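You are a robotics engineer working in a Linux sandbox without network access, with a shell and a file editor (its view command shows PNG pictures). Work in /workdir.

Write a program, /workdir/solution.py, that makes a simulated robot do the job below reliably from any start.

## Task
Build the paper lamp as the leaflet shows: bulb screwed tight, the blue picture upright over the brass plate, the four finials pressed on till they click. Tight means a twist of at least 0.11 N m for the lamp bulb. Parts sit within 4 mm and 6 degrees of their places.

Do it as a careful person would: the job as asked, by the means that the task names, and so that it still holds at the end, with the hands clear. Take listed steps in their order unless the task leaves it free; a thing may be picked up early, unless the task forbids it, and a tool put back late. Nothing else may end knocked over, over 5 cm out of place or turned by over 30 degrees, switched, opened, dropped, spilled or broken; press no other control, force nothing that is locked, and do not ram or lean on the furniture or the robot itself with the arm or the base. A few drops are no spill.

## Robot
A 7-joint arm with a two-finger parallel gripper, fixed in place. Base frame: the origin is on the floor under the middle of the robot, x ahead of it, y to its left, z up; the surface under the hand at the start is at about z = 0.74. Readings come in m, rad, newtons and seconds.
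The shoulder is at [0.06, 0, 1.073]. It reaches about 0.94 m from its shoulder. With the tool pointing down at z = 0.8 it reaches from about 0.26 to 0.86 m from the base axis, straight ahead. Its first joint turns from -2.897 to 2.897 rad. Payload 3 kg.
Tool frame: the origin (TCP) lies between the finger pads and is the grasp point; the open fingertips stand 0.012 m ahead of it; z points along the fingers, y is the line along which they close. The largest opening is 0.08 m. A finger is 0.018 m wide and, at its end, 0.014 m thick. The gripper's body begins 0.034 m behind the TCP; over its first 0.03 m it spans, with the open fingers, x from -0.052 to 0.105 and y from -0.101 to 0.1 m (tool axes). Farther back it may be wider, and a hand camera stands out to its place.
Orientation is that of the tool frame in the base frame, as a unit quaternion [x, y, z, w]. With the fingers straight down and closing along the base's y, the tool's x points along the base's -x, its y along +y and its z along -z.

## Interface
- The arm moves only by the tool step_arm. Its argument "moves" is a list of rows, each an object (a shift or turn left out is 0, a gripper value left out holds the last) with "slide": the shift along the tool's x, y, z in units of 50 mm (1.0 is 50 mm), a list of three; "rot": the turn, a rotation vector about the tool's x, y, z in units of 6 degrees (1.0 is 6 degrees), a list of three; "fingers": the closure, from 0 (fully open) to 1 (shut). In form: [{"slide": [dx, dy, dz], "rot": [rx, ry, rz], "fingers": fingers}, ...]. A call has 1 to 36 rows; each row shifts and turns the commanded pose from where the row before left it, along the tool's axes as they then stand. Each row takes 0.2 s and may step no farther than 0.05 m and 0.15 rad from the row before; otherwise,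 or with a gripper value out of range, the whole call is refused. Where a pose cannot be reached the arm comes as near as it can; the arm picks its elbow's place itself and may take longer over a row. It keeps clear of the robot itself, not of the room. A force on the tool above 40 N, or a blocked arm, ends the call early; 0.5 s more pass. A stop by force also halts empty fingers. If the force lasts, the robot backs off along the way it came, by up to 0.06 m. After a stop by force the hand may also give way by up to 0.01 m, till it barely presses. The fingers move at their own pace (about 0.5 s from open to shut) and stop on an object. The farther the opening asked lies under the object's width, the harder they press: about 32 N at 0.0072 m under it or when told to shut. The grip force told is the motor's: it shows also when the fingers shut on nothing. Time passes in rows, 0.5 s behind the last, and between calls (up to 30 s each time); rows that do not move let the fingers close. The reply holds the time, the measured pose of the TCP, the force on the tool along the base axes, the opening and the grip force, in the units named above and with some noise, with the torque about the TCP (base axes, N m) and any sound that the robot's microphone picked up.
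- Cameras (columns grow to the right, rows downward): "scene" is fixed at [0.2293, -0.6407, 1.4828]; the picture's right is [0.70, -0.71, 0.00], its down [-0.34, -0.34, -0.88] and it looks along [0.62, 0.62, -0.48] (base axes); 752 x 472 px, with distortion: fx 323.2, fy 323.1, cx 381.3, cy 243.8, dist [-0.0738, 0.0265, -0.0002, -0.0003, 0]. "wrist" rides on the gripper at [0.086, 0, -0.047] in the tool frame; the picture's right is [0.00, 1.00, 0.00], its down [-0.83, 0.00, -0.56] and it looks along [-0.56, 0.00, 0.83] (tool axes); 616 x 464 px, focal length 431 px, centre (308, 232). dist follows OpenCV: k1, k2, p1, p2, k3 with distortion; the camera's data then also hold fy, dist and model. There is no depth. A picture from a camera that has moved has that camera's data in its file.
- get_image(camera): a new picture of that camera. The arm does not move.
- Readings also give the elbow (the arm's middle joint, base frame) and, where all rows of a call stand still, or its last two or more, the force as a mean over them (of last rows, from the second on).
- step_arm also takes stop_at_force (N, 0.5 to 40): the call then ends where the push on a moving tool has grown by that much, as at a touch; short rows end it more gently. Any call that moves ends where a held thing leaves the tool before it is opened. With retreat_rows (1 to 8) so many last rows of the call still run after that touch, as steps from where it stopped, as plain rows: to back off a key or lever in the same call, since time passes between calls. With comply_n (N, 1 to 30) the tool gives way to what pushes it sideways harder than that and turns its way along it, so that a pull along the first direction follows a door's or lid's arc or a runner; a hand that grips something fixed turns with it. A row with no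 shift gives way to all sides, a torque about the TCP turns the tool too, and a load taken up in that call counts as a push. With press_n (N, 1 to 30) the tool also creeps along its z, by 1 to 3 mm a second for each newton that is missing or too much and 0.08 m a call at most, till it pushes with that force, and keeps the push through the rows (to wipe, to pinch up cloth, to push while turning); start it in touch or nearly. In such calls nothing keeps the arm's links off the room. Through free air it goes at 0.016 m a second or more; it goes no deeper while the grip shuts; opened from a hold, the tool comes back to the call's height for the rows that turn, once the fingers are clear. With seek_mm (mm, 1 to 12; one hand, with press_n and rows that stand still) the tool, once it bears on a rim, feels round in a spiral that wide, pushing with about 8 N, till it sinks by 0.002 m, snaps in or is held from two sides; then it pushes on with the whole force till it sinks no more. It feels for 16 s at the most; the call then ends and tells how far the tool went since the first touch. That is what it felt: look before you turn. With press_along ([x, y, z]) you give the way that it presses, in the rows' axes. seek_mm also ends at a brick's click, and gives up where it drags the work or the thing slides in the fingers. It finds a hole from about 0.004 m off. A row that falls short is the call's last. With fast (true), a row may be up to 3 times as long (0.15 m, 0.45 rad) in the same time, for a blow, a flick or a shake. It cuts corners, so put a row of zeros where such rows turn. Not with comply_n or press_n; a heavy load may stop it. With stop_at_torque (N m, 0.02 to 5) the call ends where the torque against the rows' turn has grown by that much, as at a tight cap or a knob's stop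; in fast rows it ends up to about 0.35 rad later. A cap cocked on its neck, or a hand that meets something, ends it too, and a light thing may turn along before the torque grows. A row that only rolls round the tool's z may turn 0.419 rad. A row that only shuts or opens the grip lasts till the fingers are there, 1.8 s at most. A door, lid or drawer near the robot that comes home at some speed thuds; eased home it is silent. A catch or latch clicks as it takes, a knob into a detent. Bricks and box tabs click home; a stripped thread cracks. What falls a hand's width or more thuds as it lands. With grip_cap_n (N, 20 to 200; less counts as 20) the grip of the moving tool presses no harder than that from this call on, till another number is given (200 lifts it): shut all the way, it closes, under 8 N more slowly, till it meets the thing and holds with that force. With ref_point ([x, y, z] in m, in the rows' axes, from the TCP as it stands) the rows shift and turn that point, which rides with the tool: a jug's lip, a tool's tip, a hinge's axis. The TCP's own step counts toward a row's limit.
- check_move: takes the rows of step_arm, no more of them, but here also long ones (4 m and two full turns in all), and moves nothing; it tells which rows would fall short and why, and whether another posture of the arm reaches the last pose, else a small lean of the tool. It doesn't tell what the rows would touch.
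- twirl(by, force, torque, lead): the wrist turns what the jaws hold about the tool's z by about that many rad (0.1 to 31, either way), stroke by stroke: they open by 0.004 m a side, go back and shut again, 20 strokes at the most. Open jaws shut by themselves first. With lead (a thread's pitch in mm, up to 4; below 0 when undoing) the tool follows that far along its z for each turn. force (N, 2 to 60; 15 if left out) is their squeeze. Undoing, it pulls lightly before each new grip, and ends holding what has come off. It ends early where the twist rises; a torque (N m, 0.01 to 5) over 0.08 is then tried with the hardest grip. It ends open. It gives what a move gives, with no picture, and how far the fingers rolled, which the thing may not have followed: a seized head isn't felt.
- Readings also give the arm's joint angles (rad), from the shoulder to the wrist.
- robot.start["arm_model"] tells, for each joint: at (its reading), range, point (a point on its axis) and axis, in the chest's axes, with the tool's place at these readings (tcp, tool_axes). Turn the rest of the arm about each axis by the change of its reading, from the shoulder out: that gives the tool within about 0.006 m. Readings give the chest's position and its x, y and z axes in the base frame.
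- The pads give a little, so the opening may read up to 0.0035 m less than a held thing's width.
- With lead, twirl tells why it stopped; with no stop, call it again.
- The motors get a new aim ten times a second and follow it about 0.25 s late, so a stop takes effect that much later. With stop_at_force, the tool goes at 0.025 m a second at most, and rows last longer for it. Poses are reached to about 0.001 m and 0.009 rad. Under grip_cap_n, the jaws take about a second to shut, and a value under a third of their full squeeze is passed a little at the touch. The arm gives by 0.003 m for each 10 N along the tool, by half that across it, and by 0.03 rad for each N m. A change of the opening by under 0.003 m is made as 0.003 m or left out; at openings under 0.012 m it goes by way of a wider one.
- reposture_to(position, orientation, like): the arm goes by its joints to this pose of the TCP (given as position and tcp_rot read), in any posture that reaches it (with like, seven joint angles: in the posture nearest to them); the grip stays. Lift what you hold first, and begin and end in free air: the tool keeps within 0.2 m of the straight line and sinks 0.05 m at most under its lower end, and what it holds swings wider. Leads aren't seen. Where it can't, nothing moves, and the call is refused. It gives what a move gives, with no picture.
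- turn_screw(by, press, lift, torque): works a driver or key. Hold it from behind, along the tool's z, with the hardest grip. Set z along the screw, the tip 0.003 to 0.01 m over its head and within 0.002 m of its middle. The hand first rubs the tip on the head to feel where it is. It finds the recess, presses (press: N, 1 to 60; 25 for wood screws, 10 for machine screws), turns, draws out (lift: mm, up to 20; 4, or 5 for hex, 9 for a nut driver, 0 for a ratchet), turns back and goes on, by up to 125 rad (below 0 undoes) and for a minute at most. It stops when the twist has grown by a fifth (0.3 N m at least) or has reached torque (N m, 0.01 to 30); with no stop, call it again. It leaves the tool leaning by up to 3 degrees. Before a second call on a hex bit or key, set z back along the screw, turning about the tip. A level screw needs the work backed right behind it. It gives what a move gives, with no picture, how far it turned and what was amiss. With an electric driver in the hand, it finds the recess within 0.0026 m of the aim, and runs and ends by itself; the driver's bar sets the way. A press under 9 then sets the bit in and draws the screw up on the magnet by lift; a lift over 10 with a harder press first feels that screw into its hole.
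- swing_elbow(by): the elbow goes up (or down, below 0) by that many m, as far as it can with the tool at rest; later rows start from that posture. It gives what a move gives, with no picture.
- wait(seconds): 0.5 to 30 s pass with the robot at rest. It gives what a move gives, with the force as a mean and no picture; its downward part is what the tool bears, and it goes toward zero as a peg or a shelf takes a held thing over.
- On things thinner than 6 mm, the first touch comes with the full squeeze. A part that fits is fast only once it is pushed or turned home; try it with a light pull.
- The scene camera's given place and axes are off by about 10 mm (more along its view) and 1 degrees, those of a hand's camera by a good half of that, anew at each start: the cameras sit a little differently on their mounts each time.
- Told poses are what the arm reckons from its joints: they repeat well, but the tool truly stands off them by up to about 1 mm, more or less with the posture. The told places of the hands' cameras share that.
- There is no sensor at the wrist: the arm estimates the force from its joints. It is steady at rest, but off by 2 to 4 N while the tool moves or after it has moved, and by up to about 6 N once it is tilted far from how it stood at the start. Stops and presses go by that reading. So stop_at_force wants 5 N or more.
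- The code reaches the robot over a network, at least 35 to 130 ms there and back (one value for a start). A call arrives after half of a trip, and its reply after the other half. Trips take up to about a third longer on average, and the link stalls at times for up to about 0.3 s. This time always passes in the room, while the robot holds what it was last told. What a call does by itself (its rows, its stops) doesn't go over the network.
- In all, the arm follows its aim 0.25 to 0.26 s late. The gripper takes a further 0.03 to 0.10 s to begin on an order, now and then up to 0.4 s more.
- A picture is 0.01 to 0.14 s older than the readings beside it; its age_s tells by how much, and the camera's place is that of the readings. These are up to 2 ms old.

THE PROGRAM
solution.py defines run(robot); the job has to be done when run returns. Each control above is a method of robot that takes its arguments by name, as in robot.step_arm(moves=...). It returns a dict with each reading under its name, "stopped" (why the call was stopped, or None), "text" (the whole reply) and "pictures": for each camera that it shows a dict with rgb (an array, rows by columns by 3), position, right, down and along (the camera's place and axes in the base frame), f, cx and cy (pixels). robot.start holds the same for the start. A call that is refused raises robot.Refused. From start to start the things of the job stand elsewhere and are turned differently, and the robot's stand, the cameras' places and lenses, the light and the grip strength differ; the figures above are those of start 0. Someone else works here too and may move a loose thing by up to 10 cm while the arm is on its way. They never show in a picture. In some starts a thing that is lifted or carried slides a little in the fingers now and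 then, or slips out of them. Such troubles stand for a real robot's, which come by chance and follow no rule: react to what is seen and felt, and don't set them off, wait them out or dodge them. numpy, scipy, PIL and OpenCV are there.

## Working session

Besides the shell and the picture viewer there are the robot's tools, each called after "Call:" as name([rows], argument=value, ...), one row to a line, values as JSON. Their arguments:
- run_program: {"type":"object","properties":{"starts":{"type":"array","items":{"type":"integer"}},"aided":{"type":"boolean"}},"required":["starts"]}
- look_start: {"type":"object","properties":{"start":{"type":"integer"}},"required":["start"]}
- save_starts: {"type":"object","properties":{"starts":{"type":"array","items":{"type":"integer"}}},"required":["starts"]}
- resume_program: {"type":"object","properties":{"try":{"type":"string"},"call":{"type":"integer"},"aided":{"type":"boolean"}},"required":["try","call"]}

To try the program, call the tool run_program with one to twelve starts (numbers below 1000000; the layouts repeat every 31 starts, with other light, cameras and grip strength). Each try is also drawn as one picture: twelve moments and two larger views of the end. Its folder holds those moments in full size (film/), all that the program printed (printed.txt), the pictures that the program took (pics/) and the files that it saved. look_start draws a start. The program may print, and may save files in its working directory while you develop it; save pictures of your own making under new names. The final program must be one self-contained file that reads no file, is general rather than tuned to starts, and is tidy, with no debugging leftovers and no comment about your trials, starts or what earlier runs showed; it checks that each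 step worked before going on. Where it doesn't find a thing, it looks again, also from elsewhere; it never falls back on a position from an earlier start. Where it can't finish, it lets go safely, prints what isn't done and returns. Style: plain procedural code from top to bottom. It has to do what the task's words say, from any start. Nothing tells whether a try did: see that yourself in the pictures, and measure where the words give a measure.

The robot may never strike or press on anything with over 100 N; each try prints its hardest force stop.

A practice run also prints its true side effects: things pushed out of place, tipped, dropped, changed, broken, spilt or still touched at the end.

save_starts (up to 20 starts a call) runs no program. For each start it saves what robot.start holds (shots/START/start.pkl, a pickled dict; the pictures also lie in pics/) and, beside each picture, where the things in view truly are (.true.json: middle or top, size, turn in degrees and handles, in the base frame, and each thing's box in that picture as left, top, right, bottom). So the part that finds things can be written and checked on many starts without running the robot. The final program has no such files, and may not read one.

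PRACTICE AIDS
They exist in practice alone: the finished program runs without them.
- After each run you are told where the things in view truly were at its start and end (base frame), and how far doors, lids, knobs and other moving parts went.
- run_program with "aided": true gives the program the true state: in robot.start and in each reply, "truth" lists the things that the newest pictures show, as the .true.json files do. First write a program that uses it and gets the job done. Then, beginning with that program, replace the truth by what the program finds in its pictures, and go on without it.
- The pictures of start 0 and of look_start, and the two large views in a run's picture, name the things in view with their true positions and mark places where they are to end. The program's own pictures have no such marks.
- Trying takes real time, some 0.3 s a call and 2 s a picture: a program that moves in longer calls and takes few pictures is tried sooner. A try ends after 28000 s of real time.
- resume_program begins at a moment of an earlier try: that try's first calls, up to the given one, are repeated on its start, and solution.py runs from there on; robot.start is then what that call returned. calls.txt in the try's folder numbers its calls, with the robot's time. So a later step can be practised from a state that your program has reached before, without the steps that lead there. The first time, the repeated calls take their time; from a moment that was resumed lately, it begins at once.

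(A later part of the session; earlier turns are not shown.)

```bash
cd /workdir && cat src/20_move.py src/30_see.py
```

```text
# ---------------------------------------------------------------- moving

def call(control, **arguments):
    """Calls one of the robot's controls, and sees that the load is still in the hand."""
    try:
        STATE["reply"] = getattr(STATE["robot"], control)(**arguments)
    except STATE["robot"].Refused as refusal:
        raise NoWay(f"the robot refused a move ({refusal})")
    text = STATE["reply"]["text"]
    STATE["clicks"] = max(STATE["clicks"] + text.count("snap") - text.count("pop"), 0)
    if STATE["load"] and opening() < 0.5 * STATE["width"]:
        name, STATE["load"], STATE["aim"] = STATE["load"][0], None, measured()
        if opening() > 0.003:       # it may still hang by a thinner part
            nudge(-Z * 0.025, 0.002, stop_at_force=5)
        fingers(STATE["open"])
        raise Trouble(f"the {kind_of(name)} slipped out of the fingers")
    return STATE["reply"]


def measured():
    return pose_of(Rotation.from_quat(STATE["reply"]["tcp_rot"]).as_matrix(), STATE["reply"]["position"])


def opening():
    return STATE["reply"]["grip_width"]


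def slide(goal, step=0.025, **options):
    """Moves the tool in a straight line, step metres to a row. Tells whether it got there unstopped."""
    start = STATE["aim"]
    way = goal[:3, 3] - start[:3, 3]
    swing = Rotation.from_matrix(start[:3, :3].T @ goal[:3, :3]).as_rotvec()
    count = int(max(np.linalg.norm(way) / step, np.linalg.norm(swing) / min(4 * step, 0.12))) + 1
    rows = [{"slide": (way / count / 0.05 @ (start @ turn(swing * row / count))[:3, :3]).tolist(),
             "rot": (swing / count / (6 * DEG)).tolist()} for row in range(count)]
    for first in range(0, count, 36):
        stopped = call("step_arm", moves=rows[first:first + 36], **options)["stopped"]
        if stopped:
            break
    arrived = not stopped and np.linalg.norm(measured()[:3, 3] - goal[:3, 3]) < 0.004
    STATE["aim"] = goal if arrived else measured()
    return arrived


def nudge(way, step=0.025, **options):
    return slide(shift(way) @ STATE["aim"], step, **options)


def fingers(width, **options):
    call("step_arm", moves=[{"fingers": float(np.clip(1 - width / 0.08, 0, 1))}], **options)
    return opening()


def sweep(start, end):
    return np.linspace(start, end, int(np.abs(end - start).max() / 0.04) + 3)


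def sweep_gap(chain):
    """The clearance of the arm as it swings from posture to posture."""
    joints = np.vstack([sweep(*leg) for leg in zip(chain, chain[1:])])
    return min(hand_gap(forward(joints)[0], opening(), load=STATE["load"]).min(), arm_gap(joints).min())


def levelled(start, end):
    """A chain of postures from start to end that keeps the tool from sinking under both."""
    chain = np.linspace(start, end, 2 + int(np.abs(end - start).max() / 0.5))
    tools = forward(chain)[0]
    tools[:, 2, 3] = np.maximum(tools[:, 2, 3], tools[[0, -1], 2, 3].min())
    return np.clip(inverse(tools, chain)[0], *ARM["limits"].T)


def raised(joints, height):
    """A posture with the tool raised to a height, and drawn aside if need be; None if there is no free way up."""
    pose = forward(joints[None])[0][0]
    if pose[2, 3] > height - 0.02:
        return joints
    asides = np.array([np.zeros(3)] + [size * heading(yaw) for size in (0.03, 0.07, 0.12, 0.18) for yaw in np.arange(8) * 45 * DEG])
    lines = np.array([[shift((aside + Z * (height - pose[2, 3])) * part) @ pose for part in np.linspace(0, 1, 16)] for aside in asides])
    results, errors = inverse(lines[:, -1], np.tile(joints, (len(lines), 1)), 15)
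    room = np.minimum(results - ARM["limits"][:, 0], ARM["limits"][:, 1] - results).min(1)
    usable = np.flatnonzero((errors < 0.002) & (results[:, 3] > 0.75) & (room > 0.06))
    if not len(usable):
        return None
    gap = hand_gap(lines[usable].reshape(-1, 4, 4), opening(), load=STATE["load"]).reshape(len(usable), -1)
    free = gap.min(1) > np.minimum(gap[:, 0] - 0.001, 0.002)
    cost = np.linalg.norm(asides[usable], axis=1) + 10 * np.maximum(np.minimum(gap[:, 0], 0.012) - gap.min(1), 0)
    return results[usable[np.where(free, cost, np.inf).argmin()]] if free.any() else None


def route(start, end):
    """A chain of postures from over start to over end, as low as may be, along which the arm can swing freely."""
    over, best, best_gap = [start, end], None, 0.006
    wanted_gap = min(0.008 + 0.04 * np.abs(end - start).max(), 0.03)
    for height in (0, 0.86, 0.92, 0.98, 1.04, 1.1, 1.16, 1.22, 1.3):
        for index, joints in enumerate((start, end)):
            higher = raised(joints, height)
            over[index] = over[index] if higher is None else higher
        for chain in (list(over), levelled(*over)):
            gap = sweep_gap(chain)
            if gap > wanted_gap:
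                return chain
            if gap > best_gap:
                best, best_gap = chain, gap
    if best is None:
        raise NoWay("the arm has no free route")
    return best


def swing_to(end, pose=None, halvings=4):
    """Goes to a posture by the joints; in halves if the tool would stray from the straight line, or the robot finds no way."""
    start = np.array(STATE["reply"]["joint angles"])
    tools = forward(sweep(start, end))[0]
    places, pose = tools[:, :3, 3], tools[-1] if pose is None else pose
    stray = np.linalg.norm(places - np.linspace(places[0], places[-1], len(places)), axis=1).max()
    if stray < 0.12 and places[:, 2].min() > min(places[0, 2], places[-1, 2]) - 0.03:
        with suppress(NoWay):
            stopped = call("reposture_to", position=pose[:3, 3].tolist(), like=end.tolist(),
                           orientation=Rotation.from_matrix(pose[:3, :3]).as_quat().tolist())["stopped"]
            STATE["aim"] = measured() if stopped else pose
            if stopped and apart(measured(), pose) > 0.01:
                raise Trouble(f"the arm was stopped on its way ({stopped})")
            return
    if halvings == 0:
        raise NoWay("the robot finds no way to swing its arm")
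    swing_to((start + end) / 2, None, halvings - 1)
    swing_to(end, pose, halvings - 1)


def travel(pose, joints):
    """Brings the tool through free air to a pose, with these joint angles."""
    start = np.array(STATE["reply"]["joint angles"])
    chain = route(start, joints)
    rise, fall = np.diff(forward(np.array([start, chain[0], joints, chain[-1]]))[0][:, :3, 3], axis=0)[::2]
    if np.linalg.norm(rise) > 0.001:
        nudge(rise, 0.04)
    for posture in chain[1:-1]:
        swing_to(posture)
    swing_to(chain[-1], shift(fall) @ pose)
    if np.linalg.norm(fall) > 0.001 and not slide(pose, 0.03) and STATE["reply"]["stopped"]:
        raise Trouble("the hand met something on its way down")
# ---------------------------------------------------------------- pictures

# What each material looks like beside the table: (brightness, warmth, likeness to mahogany).
PALETTE = {"black": (0, 0, 1), "dark": (0.25, 0, 1), "steel": (0.5, -0.2, 0), "brass": (0.6, 1, 0), "wood": (1, 1, 0),
           "table": (1, 0, 0), "white": (1.6, -0.3, 0)}


def ramp(values, low, high):
    return np.clip((values - low) / (high - low), 0, 1)


def look():
    """A new picture of the wrist camera, with its colours taken relative to the table's."""
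    call("wait", seconds=0.7)
    picture = STATE["robot"].get_image(camera="wrist")["pictures"]["wrist"]
    rgb = cv2.GaussianBlur(picture["rgb"].astype(np.float32), (0, 0), 0.8)
    rgb /= CAMERA.setdefault("cast", unit(np.median(rgb[:340].reshape(-1, 3), 0)))
    red, green, blue = (rgb / np.percentile(rgb.mean(2), 65)).transpose(2, 0, 1)
    total = red + green + blue + 0.15
    dark = ramp((red - 1.6 * green + 0.6 * blue) / total, 0.02, 0.045)
    sombre = np.maximum(dark, ramp(total, 0.65, 0.45))
    return {"told": camera_pose(picture), "focal": picture["f"], "centre": np.array([picture["cx"], picture["cy"]]) - 0.5,
            "tool": camera_pose(picture) @ invert(CAMERA["mount"]), "opening": opening(), "load": STATE["load"],
            "tones": np.dstack([total / 3, 1.5 * (red - blue), sombre]), "dark": dark, "sombre": sombre,
            "wood": ramp((green - blue) / total, 0.02, 0.05) * ramp(red - blue, 0.1, 0.2) * (1 - dark),
            "brass": ramp((green - blue) / total, 0.06, 0.15) * ramp(red - blue, 0.1, 0.25),
            "white": ramp((blue - red) / total, 0, 0.06) * ramp(total, 1.5, 3), "blue": ramp((blue - red) / total, 0.04, 0.12)}


def camera_pose(picture):
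    axes = np.array([picture["right"], picture["down"], picture["along"]]).T
    return pose_of(Rotation.from_matrix(axes).as_matrix(), picture["position"])


def eye_of(view):
    return view["told"] @ CAMERA["error"]


def project(view, points):
    local = apply(invert(eye_of(view)), points)
    return view["centre"] + view["focal"] * local[..., :2] / np.maximum(local[..., 2:], 1e-3)


def sample(image, pixels):
    pixels = np.clip(pixels, -9, 9999).astype(np.float32)
    return cv2.remap(image, pixels[..., 0], pixels[..., 1], cv2.INTER_LINEAR, borderMode=cv2.BORDER_REPLICATE)


def in_picture(view, pixels, margin=4):
    return ((pixels > margin) & (pixels < np.array(view["dark"].shape[::-1]) - margin)).all(-1)


def scenery(view, things):
    """The boxes of the known things, the load and the fingers, with some things put elsewhere or (None) left out.

    Returns their poses, half sizes and colours, and for each the name of its thing and its number there.
    """
    load = {view["load"][0]: view["tool"] @ view["load"][1]} if view["load"] else {}
    things = {name: pose for name, pose in {**WORLD, **load, **things}.items() if pose is not None and kind_of(name) in CREASES}
    parts = [boxes_of(SHAPES[kind_of(name)], pose) for name, pose in things.items()]
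    parts.append(boxes_of(finger_shape(view["opening"]), view["tool"]))
    owners = [(name, index) for name in things for index in range(len(SOLIDS[kind_of(name)]))]
    colours = [PALETTE[SOLIDS[kind_of(name)][index][0]] for name, index in owners] + [PALETTE["black"]] * 4
    return np.concatenate([part[0] for part in parts]), np.concatenate([part[1] for part in parts]), np.array(colours), owners


def first_hit(view, boxes, points, own=None):
    """Follows the rays to points: how far beyond each it meets a box other than its own, and that box's colour."""
    poses, halves, colours, _ = boxes
    eye = eye_of(view)[:3, 3]
    starts = np.einsum("bji,bj->bi", poses[:, :3, :3], eye - poses[:, :3, 3])
    ways = (unit(points - eye) @ poses[:, :3, :3]).transpose(1, 0, 2) + 1e-12
    enter = ((-np.sign(ways) * halves - starts) / ways).max(2)
    leave = ((np.sign(ways) * halves - starts) / ways).min(2)
    depth = np.where((enter < leave) & (leave > 0), enter, np.inf)
    if own is not None:
        depth[np.arange(len(points)), own] = np.inf
    beyond = depth.min(1) - np.linalg.norm(points - eye, axis=1)
    return beyond, np.where(np.isinf(beyond)[:, None], PALETTE["table"], colours[depth.argmin(1)])


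def face_values(view, image, name, face, across, up):
    """An image's values on a grid over a thing's face (which looks along -y), masked where the view misses it."""
    xs, zs = np.meshgrid(across, up)
    points = apply(face, np.dstack([xs, 0 * xs, zs]))
    pixels = project(view, points)
    seen = first_hit(view, scenery(view, {name: None}), points.reshape(-1, 3))[0].reshape(xs.shape) > 0
    seen &= in_picture(view, pixels) & (unit(points - eye_of(view)[:3, 3]) @ face[:3, 1] > 0.2)
    return np.ma.array(sample(image, pixels), mask=~seen)


# ---------------------------------------------------------------- fitting a thing's outline

def creases(solids):
    """Points along the convex edges: place, stretch of edge, the normals of the two faces, and the solid's number."""
    rows = []
    for index, (_, grid) in enumerate(solids):
        faces = unit(np.cross(grid[:-1, 1:] - grid[1:, :-1], grid[1:, 1:] - grid[:-1, :-1]))
        for edges in ((grid[1:-1, :-1], grid[1:-1, 1:], faces[1:], faces[:-1]),
                      (grid[:-1, :-1], grid[1:, :-1], np.roll(faces, 1, 1), faces)):
            for start, end, left, right in zip(*(array.reshape(-1, 3) for array in edges)):
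                if np.cross(left, right) @ (end - start) > 1e-7:
                    count = int(np.linalg.norm(end - start) / 0.004) + 1
                    stretch = (end - start) / count
                    rows += [(*(start + stretch * (k + 0.5)), *stretch, *left, *right, index) for k in range(count)]
    return np.split(np.array(rows), [3, 6, 9, 12], 1)


CREASES = {kind: creases(solids) for kind, solids in SOLIDS.items() if solids[0][0] != "table"}


def outline(view, things):
    """The outline of some things where it should show: points, outward normals in the picture, contrasts, pixel lengths."""
    boxes, eye, rows = scenery(view, things), eye_of(view), []
    for name, pose in things.items():
        points, stretches, left, right, solids = CREASES[kind_of(name)]
        rays = points - apply(invert(pose), eye[:3, 3])
        rim = ((left * rays).sum(1) > 0) != ((right * rays).sum(1) > 0)
        outward = unit(np.cross(stretches[rim], rays[rim]))
        outward *= np.sign((outward * (left + right)[rim]).sum(1))[:, None]
        rows.append(np.c_[apply(pose, points[rim]), stretches[rim] @ pose[:3, :3].T, outward @ pose[:3, :3].T,
                          solids[rim] + boxes[3].index((name, 0))])
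    rows = np.vstack(rows)
    points, stretches, outward, own = np.split(rows[in_picture(view, project(view, rows[:, :3]))], [3, 6, 9], 1)
    own = own[:, 0].astype(int)
    beyond, behind = first_hit(view, boxes, points + 0.0015 * outward, own)
    contrasts = boxes[2][own] - behind
    shows = (beyond > -0.0015) & (np.linalg.norm(contrasts, axis=1) > 0.1)
    if view["load"] and view["load"][0] in things:
        contrasts[np.isinf(beyond)] = 0
    lengths = np.linalg.norm(project(view, points + stretches) - project(view, points), axis=1)
    return points[shows], unit(outward[shows] @ eye[:3, :2]), contrasts[shows], lengths[shows]


def pad_outline(view):
    """Like outline, for the black pads on the fingers: their ends, and the seams where they meet the fingers."""
    ends = [(0.009, side * (view["opening"] / 2 + y), 0.0099, 0, -1) for side in (1, -1) for y in np.linspace(0.003, 0.007, 6)]
    seams = [(0.009, side * (view["opening"] / 2 + 0.00935), z, side, 0) for side in (1, -1) for z in np.linspace(0.002, 0.006, 6)]
    rows = np.array(ends + seams)
    rows = rows[in_picture(view, project(view, apply(view["tool"], rows[:, :3])))]
    return apply(view["tool"], rows[:, :3]), rows[:, 3:], np.tile(-X, (len(rows), 1)), np.full(len(rows), 12.0)


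def find_edges(view, pixels, normals, contrasts, reach):
    """How far along its normal each pixel's edge lies, and how sure that edge is (0 to 1)."""
    steps = np.arange(-round(reach) - 1.5, round(reach) + 1.6, 0.5)
    line, aside = pixels[:, None] + steps[:, None] * normals[:, None], normals[:, None, ::-1] * (1.2, -1.2)
    tones = sum(sample(view["tones"], line + side * aside) for side in (-1, 0, 1)) / 3
    # The likeness to mahogany tells wood from shadow when far off; brightness places the edge more exactly.
    weights, drops = (1, 1, 3 if reach > 3 else 0.1), tones[:, :-4] - tones[:, 4:]
    drop = np.where(contrasts.any(1)[:, None], (drops * unit(contrasts * weights)[:, None]).sum(2), np.linalg.norm(drops[..., :2], axis=2))
    steps, each = steps[2:-2], np.arange(len(pixels))
    best = 1 + (drop * np.exp(-0.5 * (steps / reach) ** 2))[:, 1:-1].argmax(1)
    for _ in range(3):
        before, peak, after = drop[each, best - 1], drop[each, best], drop[each, best + 1]
        offsets = steps[best] + 0.25 * np.clip((before - after) / np.minimum(before - 2 * peak + after, -1e-9), -2, 2)
        best = np.clip(best + np.argmax([before, peak, after], 0) - 1, 1, len(steps) - 2)
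    return offsets, ramp(peak / (tones[each, best, 0] + 0.15), 0.03, 0.12) * (peak >= np.maximum(before, after))


def edge_rows(view, edges, spread, pivot):
    """A row for each outline point: its rates for shifts and turns of the things (6) and of the camera (6) and for a
    swelling of the outline, then the offset to its edge, the sureness, the length and the reach.

    All are in grains: a grain is a pixel far off and 0.4 mm close by, which is how well an edge can be told.
    """
    points, normals, contrasts, lengths = edges
    if not len(points):
        return np.zeros((0, 17))
    eye = eye_of(view)
    local = apply(invert(eye), points)
    grain = np.hypot(1, 0.0004 * view["focal"] / local[:, 2:])
    grains_per_metre = view["focal"] / local[:, 2:] / grain
    reach = np.clip(spread * np.median(grains_per_metre), 2.5, 40)
    offsets, sure = find_edges(view, project(view, points), normals * grain, contrasts, reach)
    seen = np.c_[normals, -(normals * local[:, :2]).sum(1) / local[:, 2]] * grains_per_metre
    pull = seen @ eye[:3, :3].T @ pivot[:3, :3]
    return np.c_[pull, np.cross(apply(invert(pivot), points), pull), -seen, -np.cross(local, seen), np.ones(len(points)),
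                 offsets, sure, lengths / grain[:, 0], np.full(len(points), reach)]


def fit(views, name, pose, freedom, spread, pivot=None, mount_freedom=(0,) * 6):
    """Draws a thing's outline onto the edges in the views, from up to spread metres off.

    freedom gives the likely shifts and turns in the pivot's axes (the thing's own, if left out), and
    mount_freedom those of the camera on its mount, for which the finger pads count too once they are
    within reach. Returns the pose, the share of the outline that was found, and the found length in grains.
    """
    pivot = pose if pivot is None else pivot
    start, error, change = pose, CAMERA["error"], np.zeros(13)
    stiffness = np.diag(np.maximum(np.r_[freedom, mount_freedom, 0.3], 1e-7) ** -2.0)
    for count in range(int(np.log2(spread / 0.001) * 1.5) + 2):
        things = with_parts(name, pose)
        rows = np.vstack([edge_rows(view, outline(view, things), spread * 0.63 ** count, pivot @ shift(change[:3])) for view in views])
        if any(mount_freedom) and spread < 0.01:
            pads = np.vstack([edge_rows(view, pad_outline(view), spread * 0.63 ** count, pivot) for view in views])
            pads[:, :6] = pads[:, 12] = 0
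            rows = np.vstack([rows] + 3 * [pads])
        rates, (offsets, sure, lengths, reach), step = rows[:, :13], rows[:, 13:].T, np.zeros(13)
        change[12] = 0
        for scale in np.geomspace(1, 0.25, 5):
            weights = sure * np.minimum(lengths, 6) / 6 / (1 + ((offsets - rates @ step) / (scale * reach)) ** 2) ** 2
            step = np.linalg.solve(rates.T @ (rates * weights[:, None]) + stiffness,
                                   rates.T @ (weights * offsets) - stiffness @ change)
        change += step
        pose = pivot @ shift(change[:3]) @ turn(change[3:6]) @ invert(pivot) @ start
        CAMERA["error"] = error @ shift(change[6:9]) @ turn(change[9:12])
    found = lengths @ (sure * ramp(np.abs(offsets - rates @ step), 2, 1))
    return pose, found / max(lengths.sum(), 1), found


# ---------------------------------------------------------------- searching the table

# How each thing rests on the table: the colour and the half sizes of its plan, the height of that plan,
# its pose over the middle of the plan, and the number of turns that look alike in the plan but not in outline.
RESTS = {
    "base": ("dark", (0.08, 0.08), 0.033, shift(Z * 0.033), [0]),
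    "frame": ("dark", (0.075, 0.075), 0.012, np.eye(4), [0, 90]),
    "post rack": ("wood", (0.0225, 0.1), 0.024, shift(Z * 0.024), [0]),
    "panel rack": ("wood", (0.0675, 0.095), 0.028, shift(Z * 0.028), [0]),
    "block": ("wood", (0.025, 0.025), 0.024, shift(Z * 0.024), [0]),
    "leaflet": ("white", (0.215, 0.02), 0, shift(-Y * 0.02) @ turn(-X * 27 * DEG), [0]),
    "finial": ("brass", (0.015, 0.008), 0.009, shift((-0.015, 0, 0.009)) @ turn(Y * QUARTER), [0, 180]),
    "bulb": ("white", (0.016, 0.016), 0.019, shift(Z * 0.019) @ turn(Y * 75 * DEG) @ shift(-Z * 0.047), range(0, 360, 30)),
}
ON_TABLE = (0.01, 0.01, 0.00005, 0, 0, 0.3)          # the freedom of a thing that may have moved
STEADY = (0.0003, 0.0003, 0.00005, 0, 0, 0.003)      # and of one that should not have


def open_ground(view, name):
    """The mask of the pixels that no known thing but the named one covers."""
    mask = np.ones(view["dark"].shape, np.float32)
    poses, halves, _, _ = scenery(view, dict.fromkeys(with_parts(name, np.eye(4))))
    for pose, half in zip(poses, halves):
        corners = apply(pose, np.array([(*corner, side) for corner in CORNERS for side in (-1, 1)]) * (half + 0.002))
        if apply(invert(eye_of(view)), corners)[:, 2].min() > 0.01:
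            cv2.fillConvexPoly(mask, cv2.convexHull(project(view, corners).round().astype(np.int32)), 0)
    return mask


def likely_places(views, name, count):
    """Matches a thing's plan with the table as seen from above; returns the best places, each as a level pose."""
    colour, half, height = RESTS[kind_of(name)][:3]
    cell = 0.002 if max(half) < 0.03 else 0.004
    xs, ys = np.meshgrid(np.arange(0.25, 1.15, cell), np.arange(-0.7, 0.9, cell), indexing="ij")
    grid, values, seen = np.dstack([xs, ys, 0 * xs + TABLE + height]), 0, 1e-6
    for view in views:
        pixels = project(view, grid)
        weight = sample(open_ground(view, name), pixels) * in_picture(view, pixels, 0)
        values, seen = values + weight * sample(view[colour], pixels), seen + weight
    plan, size = (values / seen).astype(np.float32), int(np.hypot(*half) / cell) + 7
    offsets = np.dstack(np.mgrid[-size:size + 1, -size:size + 1]) * cell
    period = 2 * np.pi if name == "leaflet" else QUARTER if half[0] == half[1] else np.pi
    yaws, scores = np.arange(0, period, min(0.4, 1.5 * cell / max(half))), []
    for yaw in yaws:
        local = offsets @ turn(Z * yaw)[:2, :2]
        outside = (np.abs(local) - half).max(2)
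        if name == "frame":
            outside = np.maximum(outside, 0.046 - np.abs(local).max(2))
        inner, outer = outside < 0, (outside > cell) & (outside < 5 * cell)
        if name == "leaflet":
            outer &= local[..., 1] < half[1]
        scores.append(cv2.filter2D(plan, -1, inner / inner.sum() - outer / outer.sum()))
    best = np.max(scores, 0) * (np.hypot(xs, ys) < 1.07)
    peaks = np.argwhere((best == ndimage.maximum_filter(best, 11)) & (best > 0.15))
    peaks = sorted(map(tuple, peaks), key=lambda peak: -best[peak])[:count]
    return [upright(xs[peak], ys[peak], TABLE, yaws[np.argmax([score[peak] for score in scores])]) for peak in peaks]


def fit_resting(views, name, place):
    """Fits a thing that rests at about this place, in each of the turns that its plan leaves open."""
    _, half, _, rest, turns = RESTS[kind_of(name)]
    spread = 0.005 + 0.08 * max(half)
    return max((fit(views, name, place @ turn(Z * angle * DEG) @ rest, ON_TABLE, spread, shift(place[:3, 3]))
                for angle in turns), key=lambda result: result[2])
```

```bash
cd /workdir && cat src/40_stock.py
```

```text
# ---------------------------------------------------------------- looking round

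def aimed(eye, target, yaw):
    """The tool pose that has the camera at eye and looking at target, with the top of the picture towards yaw."""
    along = unit(np.subtract(target, eye))
    right = unit(np.cross(along, heading(yaw)))
    return pose_of(np.c_[right, np.cross(along, right), along], eye) @ invert(CAMERA["mount"])


def look_from(tools, penalties=0):
    """Takes a picture from the best of some tool poses; the list is empty if the arm can take none of them."""
    try:
        index, joints = best_path([[tool] for tool in tools], penalties, opening(), load=STATE["load"])
        travel(tools[index], joints[0])
    except NoWay:
        return []
    return [look()]


def look_at(target, side, slope, distance):
    """Looks down at a point from about the given side (a yaw) and slope; upright hands are preferred."""
    choices = [(side + swing * DEG, slope + rise * DEG, roll * DEG)
               for swing in (0, -30, 30) for rise in (0, 12) for roll in (0, 45, -45, 80, -80, 135, -135, 180)]
    tools = [aimed(target + distance * (np.cos(up) * heading(yaw) + np.sin(up) * Z), target, yaw + roll)
             for yaw, up, roll in choices]
    return look_from(tools, np.array([abs(yaw - side) + 2 * (up - slope) + 0.6 * abs(roll) for yaw, up, roll in choices]))


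def survey():
    """Pictures of the whole table from high above, from other viewpoints at each new attempt."""
    views = []
    for radius, bearing in ((0.52, 16), (0.54, -20), (0.78, -26), (0.8, -6), (0.8, 13), (0.8, 33), (0.62, 47)):
        yaw = (bearing + wrap(7 * STATE["attempt"], 18)) * DEG
        views += look_from([aimed(radius * heading(yaw) + (1.3 - drop) * Z, 1.06 * radius * heading(yaw) + TABLE * Z, yaw + roll)
                            for drop in (0, 0.08) for roll in (0, -0.5, 0.5)], np.array([0, 0.3, 0.3, 1, 1.3, 1.3]))
    return views


def search(name, views):
    """Looks for a thing on the table in the views, and more closely where they leave doubt. Tells whether it was found."""
    forget(name)
    finds, places, half = [], likely_places(views, name, 10), np.array([*RESTS[kind_of(name)][1], 0])
    reach = np.maximum(half, 0.2 * half.max())
    beside = [place @ shift(part * reach * way) for place in places[:4 if name == "panel rack" else 1]
              for part in (0.3, 0.6) for way in (X, -X, Y, -Y)]
    for place in places + beside:
        pose, share, length = fit_resting(views, name, place)
        if share > 0.45 and length > 50 and gaps(*boxes_of(SHAPES[kind_of(name)], pose[None]), ("table", "unseen")).min() > -0.008:
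            finds.append((share * length, pose))
            if share > 0.75 and length > 400:
                break
    for evidence, pose in sorted(finds, key=lambda find: -find[0])[:3]:
        WORLD.update(with_parts(name, pose))
        if evidence > 250 or follow(name, look_at(pose[:3, 3], np.pi, 78 * DEG, 0.33)):
            return True
        forget(name)
    return False


def follow(name, views, spread=0.006, freedom=ON_TABLE):
    """Corrects the place of a thing that rests about where it was. Tells whether it is there."""
    if not views:
        return False
    pose, share, length = fit(views, name, WORLD[name], freedom, spread, shift(WORLD[name][:3, 3]))
    if share > 0.5 and length > 30:
        WORLD.update(with_parts(name, pose))
    return share > 0.5 and length > 30


def expect(name, views, spread=0.006):
    """Follows a thing that has to be there."""
    if not follow(name, views, spread):
        forget(name)
        raise Trouble(f"the {kind_of(name)} is not where it should be")


def calibrate(views):
    """Finds the base and, by seeing it from all round, the error of the camera's mount. Returns the new views."""
    places = likely_places(views, "base", 1)
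    if not places:
        raise Trouble("the base is not to be seen")
    base = places[0] @ RESTS["base"][3]
    sides = [(yaw_of(base) + side * QUARTER, 56 * DEG) for side in range(4)] + [(np.arctan2(base[1, 3], base[0, 3]), 88 * DEG)]
    near = [view for side, slope in sides for view in look_at(base[:3, 3], side, slope, 0.38)]
    for spread, used in ((0.025, near), (0.008, near + views)):
        base = fit(used, "base", base, (0.02, 0.02, 0.0001, 0, 0, 0.1), spread, None, (0.01,) * 3 + (0.012,) * 3)[0]
    if len(near) < 4 or min(fit([view], "base", base, (0.001,) * 3 + (0,) * 3, 0.001)[1] for view in near) < 0.45:
        CAMERA["error"] = np.eye(4)
        raise Trouble("the views of the base do not agree")
    WORLD["base"] = base
    return near


def colour_share(views, colour, name, face, across, up):
    """How much of a patch on a face has a colour; nan if the views do not show it."""
    values = np.ma.concatenate([face_values(view, view[colour], name, face, across, up) for view in views])
    return values.mean() if values.count() > 0.4 * len(across) * len(up) else np.nan


def stripes(view, name, face):
    """How strongly a post's face is striped lengthwise, from -1 to 1; 0 if the view does not show it."""
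    rows = np.ma.compress_rows(face_values(view, view["tones"][..., 0].copy(), name, face,
                                           np.linspace(-0.0055, 0.0055, 12), np.linspace(0.04, 0.15, 50)))
    return np.clip((np.ptp(rows.mean(0)) / rows.mean() - 0.4) / 0.2, -1, 1) if len(rows) > 15 else 0


def turn_to_match(name, signs, pattern):
    """Turns a square thing by quarters so that the signs seen on its sides (-1 to 1) match a pattern."""
    scores = np.array([np.roll(pattern, count) @ np.nan_to_num(np.clip(signs, -1, 1)) for count in range(4)])
    WORLD[name] = WORLD[name] @ turn(Z * scores.argmax() * QUARTER)
    return np.diff(np.sort(scores))[-1] > 1.5


def faces_of(name, half):
    return [WORLD[name] @ turn(Z * side * QUARTER) @ shift(-Y * half) for side in range(4)]


def find_plate(views):
    for side in range(4):
        shares = np.array([colour_share(views, "sombre", "base", face, np.linspace(-0.025, 0.025, 20), np.linspace(-0.02, -0.01, 5))
                           for face in faces_of("base", 0.08)])
        if turn_to_match("base", (0.6 - shares) / 0.2, (1, -1, -1, -1)):
            return
        views = views + look_at(WORLD["base"][:3, 3], yaw_of(WORLD["base"]) + (side - 1.3) * QUARTER, 45 * DEG, 0.3)
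    raise Trouble("the brass plate is not to be seen")


def find_grooves():
    """Turns each post so that its two grooved faces are where they are seen."""
    views, rack = [], WORLD["post rack"]
    near, signs = yaw_of(rack) + np.pi * (rack[:3, 0] @ rack[:3, 3] > 0), np.zeros((4, 4))
    for side, distance in ((45, 0.3), (-45, 0.3), (35, 0.24), (-35, 0.24), (135, 0.3), (-135, 0.3)):
        for view in look_at(apply(rack, Z * 0.09), near + side * DEG, 45 * DEG, distance):
            if follow("post rack", [view]):
                views.append(view)
                signs += [[stripes(view, name, face) for face in faces_of(name, 0.01)] for name in POSTS]
        if len(views) > 1 and follow("post rack", views) and all([turn_to_match(name, sign, (-1, 1, 1, -1))
                                                                  for name, sign in zip(POSTS, signs)]):
            return
    raise Trouble("the grooves of the posts are not to be made out")


def find_picture():
    """Turns the panels' faces to the robot, as they stand in their rack, and finds the blue one."""
    rack, views = WORLD["panel rack"], []
    WORLD.update(with_parts("panel rack", rack @ turn(Z * np.pi * (rack[:3, 1] @ rack[:3, 3] < 0))))
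    for side, slope in ((-90, 50), (-60, 65), (90, 60)):
        views += look_at(apply(rack, Z * 0.09), yaw_of(WORLD["panel rack"]) + side * DEG, slope * DEG, 0.34)
        shares = np.nan_to_num([np.fmax(*(colour_share(views, "blue", name, face, np.linspace(-0.04, 0.04, 12), np.linspace(0.1, 0.14, 8))
                                          for face in faces_of(name, 0)[::2])) for name in PANELS]) if views else np.zeros(4)
        if np.diff(np.sort(shares))[-1] > 0.3:
            STATE["picture"] = PANELS[shares.argmax()]
            return
    raise Trouble("the blue picture is not to be seen")


def ground_covered():
    """Points a centimetre apart where there surely is table: the rectangle round the kit, square to the fixed racks."""
    rack = WORLD["post rack"]
    corners = apply(invert(rack), np.vstack([apply(WORLD[name], np.c_[CORNERS * SHAPES[name][0][1][:2], np.zeros(4)])
                                             for name in ("leaflet", "frame", "panel rack", "post rack", "block", "base")]))
    low, high = corners.min(0) + 0.03, corners.max(0) - 0.03
    return apply(rack, np.mgrid[low[0]:high[0]:0.01, low[1]:high[1]:0.01, :1].reshape(3, -1).T) * (1, 1, 0)


def take_stock():
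    """Calibrates the camera and finds everything on the table."""
    for name in [name for name in WORLD if kind_of(name) in CREASES]:
        del WORLD[name]
    WORLD["unseen"] = shift((0.83, 0, TABLE))
    fingers(0.05)
    views = survey()
    views += calibrate(views)
    for name in ("leaflet", "frame", "panel rack", "post rack", "block", "bulb", *FINIALS):
        if not search(name, views):
            raise Trouble(f"the {kind_of(name)} is not to be seen")
        if name == "post rack":
            del WORLD["unseen"]
    STATE["ground"] = ground_covered()
    find_plate(views)
    find_grooves()
    find_picture()


def find_again(name, views):
    """Looks for a thing where it was last, and then all over the table."""
    home = WORLD[name] = HOMES[name]
    near = look_at(apply(home, SHAPES[kind_of(name)][0][0]), np.pi, 70 * DEG, 0.33)
    if kind_of(name) in RESTS:
        found = (follow(name, near, 0.012) if on_table(name, home) else not inspect([name])) or search(name, views + near)
    else:
        found = sits_right(name, views + near, 0.015)
    if not found:
        forget(name)
        HOMES[name] = home
    elif name == "base":
        base = WORLD["base"] @ turn(Z * QUARTER * round((yaw_of(home) - yaw_of(WORLD["base"])) / QUARTER))
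        WORLD.update(with_parts("base", base))


def look_again():
    """Finds the loose things anew, after one of them was not where it should be."""
    views = survey()
    for name in ("base", "frame", "bulb", *FINIALS):
        if name in WORLD and name not in BUILT and not (on_table(name, WORLD[name]) and follow(name, views)):
            forget(name)
    for name in ("base", *PARTS):
        if name not in WORLD and name not in BUILT:
            find_again(name, views)
    if "base" not in WORLD:
        raise Trouble("the base is not to be seen")


def sits_right(name, views, play=0.005):
    """Whether the views show a part in its seat of the lamp, or in its rack."""
    pose, share, length = fit(views, name, WORLD[name], (0.001,) * 3 + (play,) * 3, 0.002 + 0.2 * play)
    return share > 0.5 and length > 25 and apart(pose, WORLD[name]) < 0.004


def inspect(names):
    """Looks at the lamp from side after side till some parts have shown in their seats. Returns those that are missing."""
    missing = set()
    for side, slope in ((180, 62), (125, 55), (235, 55), (180, 40)):
        views = look_at(apply(WORLD["base"], Z * (0.1 if len(BUILT) > 1 else 0)), side * DEG, slope * DEG, 0.36)
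        if views:
            names = [name for name in names if not sits_right(name, views)] if follow("base", views) else names
            missing |= {name for name in names if outline(views[0], {name: WORLD[name]})[3].sum() > 40}
        if not names:
            break
    return [name for name in names if name in missing]
```

```bash
cd /workdir && cat src/50_handle.py
```

```text
# ---------------------------------------------------------------- taking and putting

# How each kind is held: the height of the grip on its axis, its width there, the room for the open
# fingers, and the turns about its axis and the pitches (degrees) that the hand may take.
GRIPS = {
    "base": (0.0155, 0.032, 0.02, range(0, 360, 30), (0, 15, 30)),
    "bulb": (0.047, 0.038, 0.018, (0, 180), (25, 35, 45, 55, 65, 75, 85)),
    "post": (0.152, 0.02, 0.016, (0, 90, 180, 270), (0, 15, 30, 45)),
    "panel": (0.136, 0.005, 0.025, (0, 180), (0, 10, 20)),
    "frame": (0.048, 0.014, 0.026, (0, 180), (0, 15, 30)),
    "finial": (0.013, 0.018, 0.016, (0, 180), (0, 15, 45, 60, 75, 90, 105)),
}
# How far each kind goes down from its first touch of the lamp to its seat.
DEPTHS = {"bulb": 0.011, "post": 0.016, "panel": 0.16, "frame": 0.023, "finial": 0.011}
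HOVER = 0.032     # how high over that first touch the load is brought before it is lowered
LOOSE = 0.002     # how high a finial stays on its peg until it is pressed
# Where the load feels for its way in, from the place where that should be.
TAPS = [size * heading(yaw * DEG) for size, yaws in ((0, [0]), (0.002, [90, 270, 0, 180]), (0, [0]),
                                                     (0.003, [45, 225, 135, 315]), (0.004, [90, 270, 0, 180])) for yaw in yaws]
# Things that lie: the height of their middle on the axis, and the ways to hold them if they only have to be moved,
# the surest first: the place along the axis, the opening, and the skews and rolls (degrees) that the hand may take.
LYING = {
    "finial": (0.015, [(0, 0.034, (0, 15, -15), [0]), (0.001, 0.05, (90, 75, 105), [0]), (-0.002, 0.026, [0], [0]),
                       (-0.001, 0.044, (30, 45, 60, -30, -45, -60), [0])]),
    "bulb": (0.047, [(0, 0.056, (0, 15, -15), [0]), (0, 0.052, (0, 15, -15, 30, -30), (0, 10, -10, 20, -20)),
                     (-0.014, 0.08, [90], [0]), (0, 0.052, (42, -42), (0, 12, -12))]),
}


def on_table(name, pose):
    return kind_of(name) in RESTS and pose[2, 3] < TABLE + 0.05


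def open_width(name):
    return sum(GRIPS[kind_of(name)][1:3])


def clear_of_table(name, grip, width):
    """A grip, raised as far as the tips of the open fingers need."""
    tool = WORLD[name] @ grip
    lowest = apply(tool, np.c_[CORNERS * (0.009, width / 2 + 0.014), np.full(4, 0.012)])[:, 2].min()
    return invert(WORLD[name]) @ shift(Z * max(TABLE + 0.002 - lowest, 0)) @ tool


def grips_for(name):
    """The tool poses, in a part's own axes, by which it can be taken and set in its seat."""
    height, _, _, spins, pitches = GRIPS[kind_of(name)]
    pitches = np.unique([pitches, np.negative(pitches)]) * DEG
    heights = np.maximum(height, 0.0035 + 0.012 * np.abs(np.cos(pitches)) + 0.009 * np.abs(np.sin(pitches)))
    if kind_of(name) == "finial" and WORLD[name][2, 2] > 0.9:
        spins, heights = range(0, 360, 45), heights + 0.001
    ahead = shift(X * 0.007 * (kind_of(name) == "panel"))      # so the hand's back and its camera clear the pegs
    grips = [from_above(Z * height, spin * DEG, pitch) @ ahead for spin in spins for pitch, height in zip(pitches, heights)]
    return [clear_of_table(name, grip, open_width(name)) for grip in grips if (WORLD[name] @ grip)[2, 2] < -0.3]


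def middle_of(name):
    """A level pose in the middle of a lying finial or of the bulb's globe, heading along its axis."""
    pose = WORLD[name]
    return upright(*apply(pose, Z * LYING[kind_of(name)][0]), np.arctan2(pose[1, 2], pose[0, 2]))


def shifting_grips(name):
    """Sets of grips by which a lying thing can be moved, each with its opening; the surest come first."""
    middle = invert(WORLD[name]) @ middle_of(name)
    for along, width, skews, rolls in LYING[kind_of(name)][1]:
        yield [clear_of_table(name, middle @ from_above(X * along, (skew + side) * DEG, pitch * DEG) @ turn(X * roll * DEG), width)
               for skew in skews for side in (0, 180) for pitch in range(-45, 46, 15) for roll in rolls], width


def tip_grips(width):
    """Grips on the bulb by the fingertips, which reach farthest: random ones, drawn ever closer round those with most room."""
    limits = np.array([42 * DEG, 60 * DEG, 30 * DEG, 0.006])      # skew, pitch, roll, offset along the pads
    rows = np.c_[DICE.uniform(-limits, limits, (1500, 4)), np.arange(1500) % 2 * np.pi]
    for count in range(14):
        tools = middle_of("bulb") @ [from_above(0 * Z, skew + side, pitch) @ turn(X * roll) @ shift((offset, 0, -0.012))
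                                     for skew, pitch, roll, offset, side in rows]
        joints, cost = postures(tools[:, None])
        gap = np.minimum(hand_gap(tools, width, ["bulb"]), arm_gap(joints[:, 0], ["bulb"]))
        best = np.argsort(np.where(np.isfinite(cost), -gap, np.inf))[:40]
        rows = np.tile(rows[best], (8, 1))
        rows[40:, :4] = np.clip(rows[40:, :4] + DICE.normal(0, 0.2 * 0.8 ** count * limits, (280, 4)), -limits, limits)
    return invert(WORLD["bulb"]) @ tools[best]


def take_path(tool):
    """The hand comes along its fingers, or from straight above if they do not close level; then it lifts."""
    back = Z if abs(tool[2, 1]) > 0.05 else -tool[:3, 2]
    return [shift(back * way) @ tool for way in (0.07, 0.035, 0.015, 0)] + [shift(Z * 0.04) @ tool]


def drawn_back(tool, way):
    """The open hand draws back along its fingers, but always upward, so that they stay off the lamp."""
    return shift(way * unit(np.r_[-tool[:2, 2], max(-tool[2, 2], 0.25)])) @ tool


def put_path(tool, depth):
    return [shift(Z * (depth + HOVER)) @ tool, shift(Z * depth / 2) @ tool, tool, drawn_back(tool, 0.03), drawn_back(tool, 0.06)]


def leaning(tools):
    return np.arccos(np.clip([-tool[2, 2] for tool in tools], -1, 1))


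def rate_takes(tools, width, skip):
    joints, cost = rate_paths([take_path(tool) for tool in tools], width, skip)
    return joints, cost + leaning(tools) + sum(np.abs(tools - miss).max((1, 2)) < 0.1 for miss in MISSES)


def rate_puts(tools, width, depth, skip):
    joints, cost = rate_paths([put_path(tool, depth) for tool in tools], width, skip)
    return joints, cost + 0.5 * leaning(tools)


def best_transfer(name, grips, width, goals, depth, penalties=0):
    """The best way to bring a thing to one of some goals: its cost, the grip, the joints before it and the goal's index."""
    joints, take_cost = rate_takes([WORLD[name] @ grip for grip in grips], width, [name])
    cost = np.full((len(grips), len(goals)), np.inf)
    for index in np.flatnonzero(np.isfinite(take_cost)):
        there, put_cost = rate_puts([goal @ grips[index] for goal in goals], width, depth, [name])
        cost[index] = take_cost[index] + put_cost + 0.1 * np.abs(there[:, 0] - joints[index, -1]).max(1) + penalties
    index, goal = np.unravel_index(cost.argmin(), cost.shape)
    return cost[index, goal], grips[index], joints[index, 0], goal


def take(name, grip, width, joints, anyhow=False, lift=0.04):
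    """Goes to a thing, looks whether it is still there, grips it and lifts it; anyhow, if it only has to be moved."""
    planned, middle = WORLD[name], middle_of(name) if anyhow else None
    fingers(width)
    travel(take_path(planned @ grip)[0], joints)
    if on_table(name, planned):
        expect(name, [look()])
    elif kind_of(name) != "panel":
        follow(name, [look()], 0.003, STEADY)
    if apart(planned, WORLD[name]) > 0.006 or angle_between(planned, WORLD[name]) > 12 * DEG:
        raise Trouble(f"the {kind_of(name)} has moved")
    if anyhow:      # the hand keeps its planned attitude
        grip = invert(WORLD[name]) @ shift((middle_of(name) - middle)[:3, 3]) @ planned @ grip
    far, near, _, tool, _ = take_path(WORLD[name] @ grip)
    slide(near)
    arrived = slide(tool, 0.005, stop_at_force=10)
    if not arrived or not -0.0045 < fingers(0) - GRIPS[kind_of(name)][1] < (width if anyhow else 0.0025):
        MISSES.append(tool)
        fingers(width)
        slide(far)
        raise Trouble(f"the fingers did not get hold of the {kind_of(name)}")
    held = invert(measured()) @ WORLD[name]
    held[1, 3] = invert(grip)[1, 3]
    STATE.update(load=(name, pose_of(invert(grip)[:3, :3], held[:3, 3])), width=opening(), open=width)
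    forget(name)
    nudge(Z * lift, 0.01)


def check_load(view):
    """Corrects the pose of an upright load, which may have swung between the pads, or slid down as it hangs or hung.

    Tells whether the view shows how the load sits.
    """
    name, held = STATE["load"]
    tool, pose, kind = view["tool"], view["tool"] @ held, kind_of(name)
    level = upright(*tool[:3, 3], np.arctan2(-tool[0, 1], tool[1, 1]))
    # A post is seen too nearly end on to tell its height; touch tells that.
    play, steps = (0, 0) if kind == "post" else (0.001, 10 if kind == "panel" else 4)
    downs = [-Z, -pose[:3, :3] @ HOMES[name][2, :3]] if kind in LYING else [-Z]
    slides = [0 * Z] + [0.003 * (step + 1) * down for down in downs for step in range(steps)]
    fits = [fit([view], name, shift(way) @ pose, (play / 2, 0.0003, play, 0.002, 0.0005, 0.0005), 0.004, level) for way in slides]
    fits.append(fit([view], name, pose, (0.001, 0.0003, 3 * play, 0.002, 0.03, 0.0005), 0.012, level))
    doubts = [min(5 * np.linalg.norm(way), 0.08) for way in slides] + [0.15]
    pose, share, _ = fits[np.argmax([share - doubt for (_, share, _), doubt in zip(fits, doubts)])]
    if share > 0.5:
        STATE["load"] = view["load"] = name, invert(tool) @ pose
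    return share > 0.5


def check_hold():
    """Sets a panel back in its slot if it has slid far down in the fingers as it was lifted."""
    name, held = STATE["load"]
    check_load(look())
    if apart(held, STATE["load"][1]) > 0.012:
        lower(HOMES[name])
        let_go(HOMES[name])
        raise Trouble("the panel has slid in the fingers")
    STATE["load"] = name, held


def tool_for(pose):
    return pose @ invert(STATE["load"][1])


def height_over(goal):
    return measured()[2, 3] - tool_for(goal)[2, 3]


def hover_over(goal, depth):
    path = put_path(tool_for(goal), depth)
    joints, cost = postures(np.array([path]))
    if np.isinf(cost[0]):
        raise NoWay("the arm does not reach")
    travel(path[0], joints[0, 0])


def enter(goal, depth, floor):
    """Taps round the rim of a seat till the load goes in, down to floor over its goal at the most. Tells whether it did."""
    rim = depth + 0.008
    for aside in TAPS:
        target = goal @ shift(aside)
        slide(tool_for(shift(Z * (rim + 0.008)) @ target), 0.005, stop_at_force=8)
        for _ in range(3):
            miss = (target - measured() @ STATE["load"][1])[:3, 3]
            nudge(miss * (0.7, 0.7, 0) - Z * 0.002, 0.003)
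        if nudge(Z * (floor - height_over(goal)), 0.001, stop_at_force=5) or height_over(goal) < depth - min(depth / 7, 0.006):
            return True
        rim = height_over(goal) + 0.002
        nudge(Z * 0.008, 0.004)
    return False


def lower(goal):
    """Lowers the load till it bears on something, a little more firmly if that is too early. Returns how high it stays."""
    for force in (6, 9, 13):
        if height_over(goal) < 0.02 or nudge(Z * (0.012 - height_over(goal)), 0.004, stop_at_force=force):
            nudge(-Z * (height_over(goal) + 0.008), 0.001, stop_at_force=force)
        if height_over(goal) < 0.0025:
            break
    return height_over(goal)


def insert(goal, depth):
    """Feels the load into a seat, or lifts it clear again. Tells whether it is in."""
    if enter(goal, depth, max(depth - 0.012, 0.001)) and abs(lower(goal)) < min(0.7 * depth, 0.032):
        return True
    nudge(Z * (depth + HOVER - height_over(goal)), 0.005, stop_at_force=15)
    return False


def all_clicked():
    """Whether as many finials have been heard to snap on, and not to pop off again, as sit on the lamp."""
    return STATE["clicks"] >= sum(name in BUILT for name in FINIALS)


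def press_down(forces):
    """Pushes straight down, ever harder, till the click is heard."""
    for force in forces:
        if not all_clicked():
            nudge(-Z * (0.004 + 0.0007 * force), 0.001, stop_at_force=force)


def push_home(name):
    """Pushes on the top of a finial with the end of a finger."""
    tools = [from_above(apply(WORLD[name], Z * 0.0335), yaw * DEG, pitch * DEG) @ shift((0, 0.006, -0.012))
             for yaw in range(0, 360, 30) for pitch in (0, 10)]
    index, joints = best_path([take_path(tool) for tool in tools], 3 * leaning(tools), 0, [name])
    fingers(0)
    travel(shift(Z * 0.03) @ tools[index], joints[1])
    if not nudge(-Z * 0.036, 0.002, stop_at_force=6):
        press_down((20, 30))
    nudge(Z * 0.04, 0.01)


def secure_finials():
    """Pushes on the finials of the lamp, the newest first, till all have clicked. Tells whether they have."""
    for name in reversed(BUILT):
        if name in FINIALS and not all_clicked():
            with suppress(Trouble):
                push_home(name)
    return all_clicked()


def let_go(pose):
    """Opens the fingers and draws them back, leaving the load at a pose."""
    name, STATE["load"] = STATE["load"][0], None
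    WORLD.update(with_parts(name, pose))
    fingers(STATE["open"])
    slide(drawn_back(STATE["aim"], 0.06), 0.015)


def put_down(goal):
    """Sets the load on the table, and sees where it comes to rest."""
    name = STATE["load"][0]
    hover_over(goal, 0)
    lower(goal)
    let_go(goal)
    expect(name, look_at(goal[:3, 3], np.pi, 75 * DEG, 0.36) if name in ("base", "frame") else [look()], 0.012)


def sight_seat(seat):
    """Brings the load over a seat of the lamp and looks at both; where the lamp does not show, also from elsewhere."""
    name = STATE["load"][0]
    kind = kind_of(name)
    hover_over(WORLD["base"] @ seat, DEPTHS[kind])
    view = look()
    if not check_load(view) and kind == "finial" and on_table(name, HOMES[name]) and STATE["attempt"] < 3:
        raise Trouble("the finial has shifted in the fingers")
    if kind == "finial":
        follow("base", [view], 0.004, STEADY)
    elif kind != "frame" and not follow("base", [view]):       # the frame hides the lamp from the camera
        expect("base", look_at(WORLD["base"][:3, 3], np.pi, 60 * DEG, 0.4))
        hover_over(WORLD["base"] @ seat, DEPTHS[kind])


def park(seat):
    """Leaves the finial in the hand loose on a peg, to be taken again from above."""
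    sight_seat(seat)
    goal = shift(Z * LOOSE) @ WORLD["base"] @ seat
    if not enter(goal, DEPTHS["finial"] - LOOSE, 0.0015):
        raise Trouble("the finial does not go onto its peg")
    let_go(goal)


def put_back():
    """Returns the load to where it was taken from."""
    name = STATE["load"][0]
    home = HOMES[name]
    if on_table(name, home):
        put_down(home)
    elif kind_of(name) == "finial":
        park(invert(WORLD["base"]) @ shift(-Z * LOOSE) @ home)
    else:
        depth = 0.016 if kind_of(name) == "post" else 0.022
        hover_over(home, depth)
        check_load(look())
        if not insert(home, depth):
            raise Trouble(f"the {kind_of(name)} does not go back into its rack")
        let_go(home)


def put_in(seat):
    """Sets the load in a seat of the lamp, and sees that it stays there; a finial has to click."""
    name = STATE["load"][0]
    kind = kind_of(name)
    for _ in range(2):
        sight_seat(seat)
        if insert(WORLD["base"] @ seat, DEPTHS[kind]):
            break
    else:
        raise Trouble(f"the {kind} does not go into its seat")
    BUILT[name] = seat
    if kind == "finial":
        press_down((14, 20))
    let_go(WORLD["base"] @ seat)
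    seated = secure_finials() if kind == "finial" else not inspect([name])
    if not seated:
        del BUILT[name]
        forget(name)
        raise Trouble(f"the {kind} is not fast in its seat")
```

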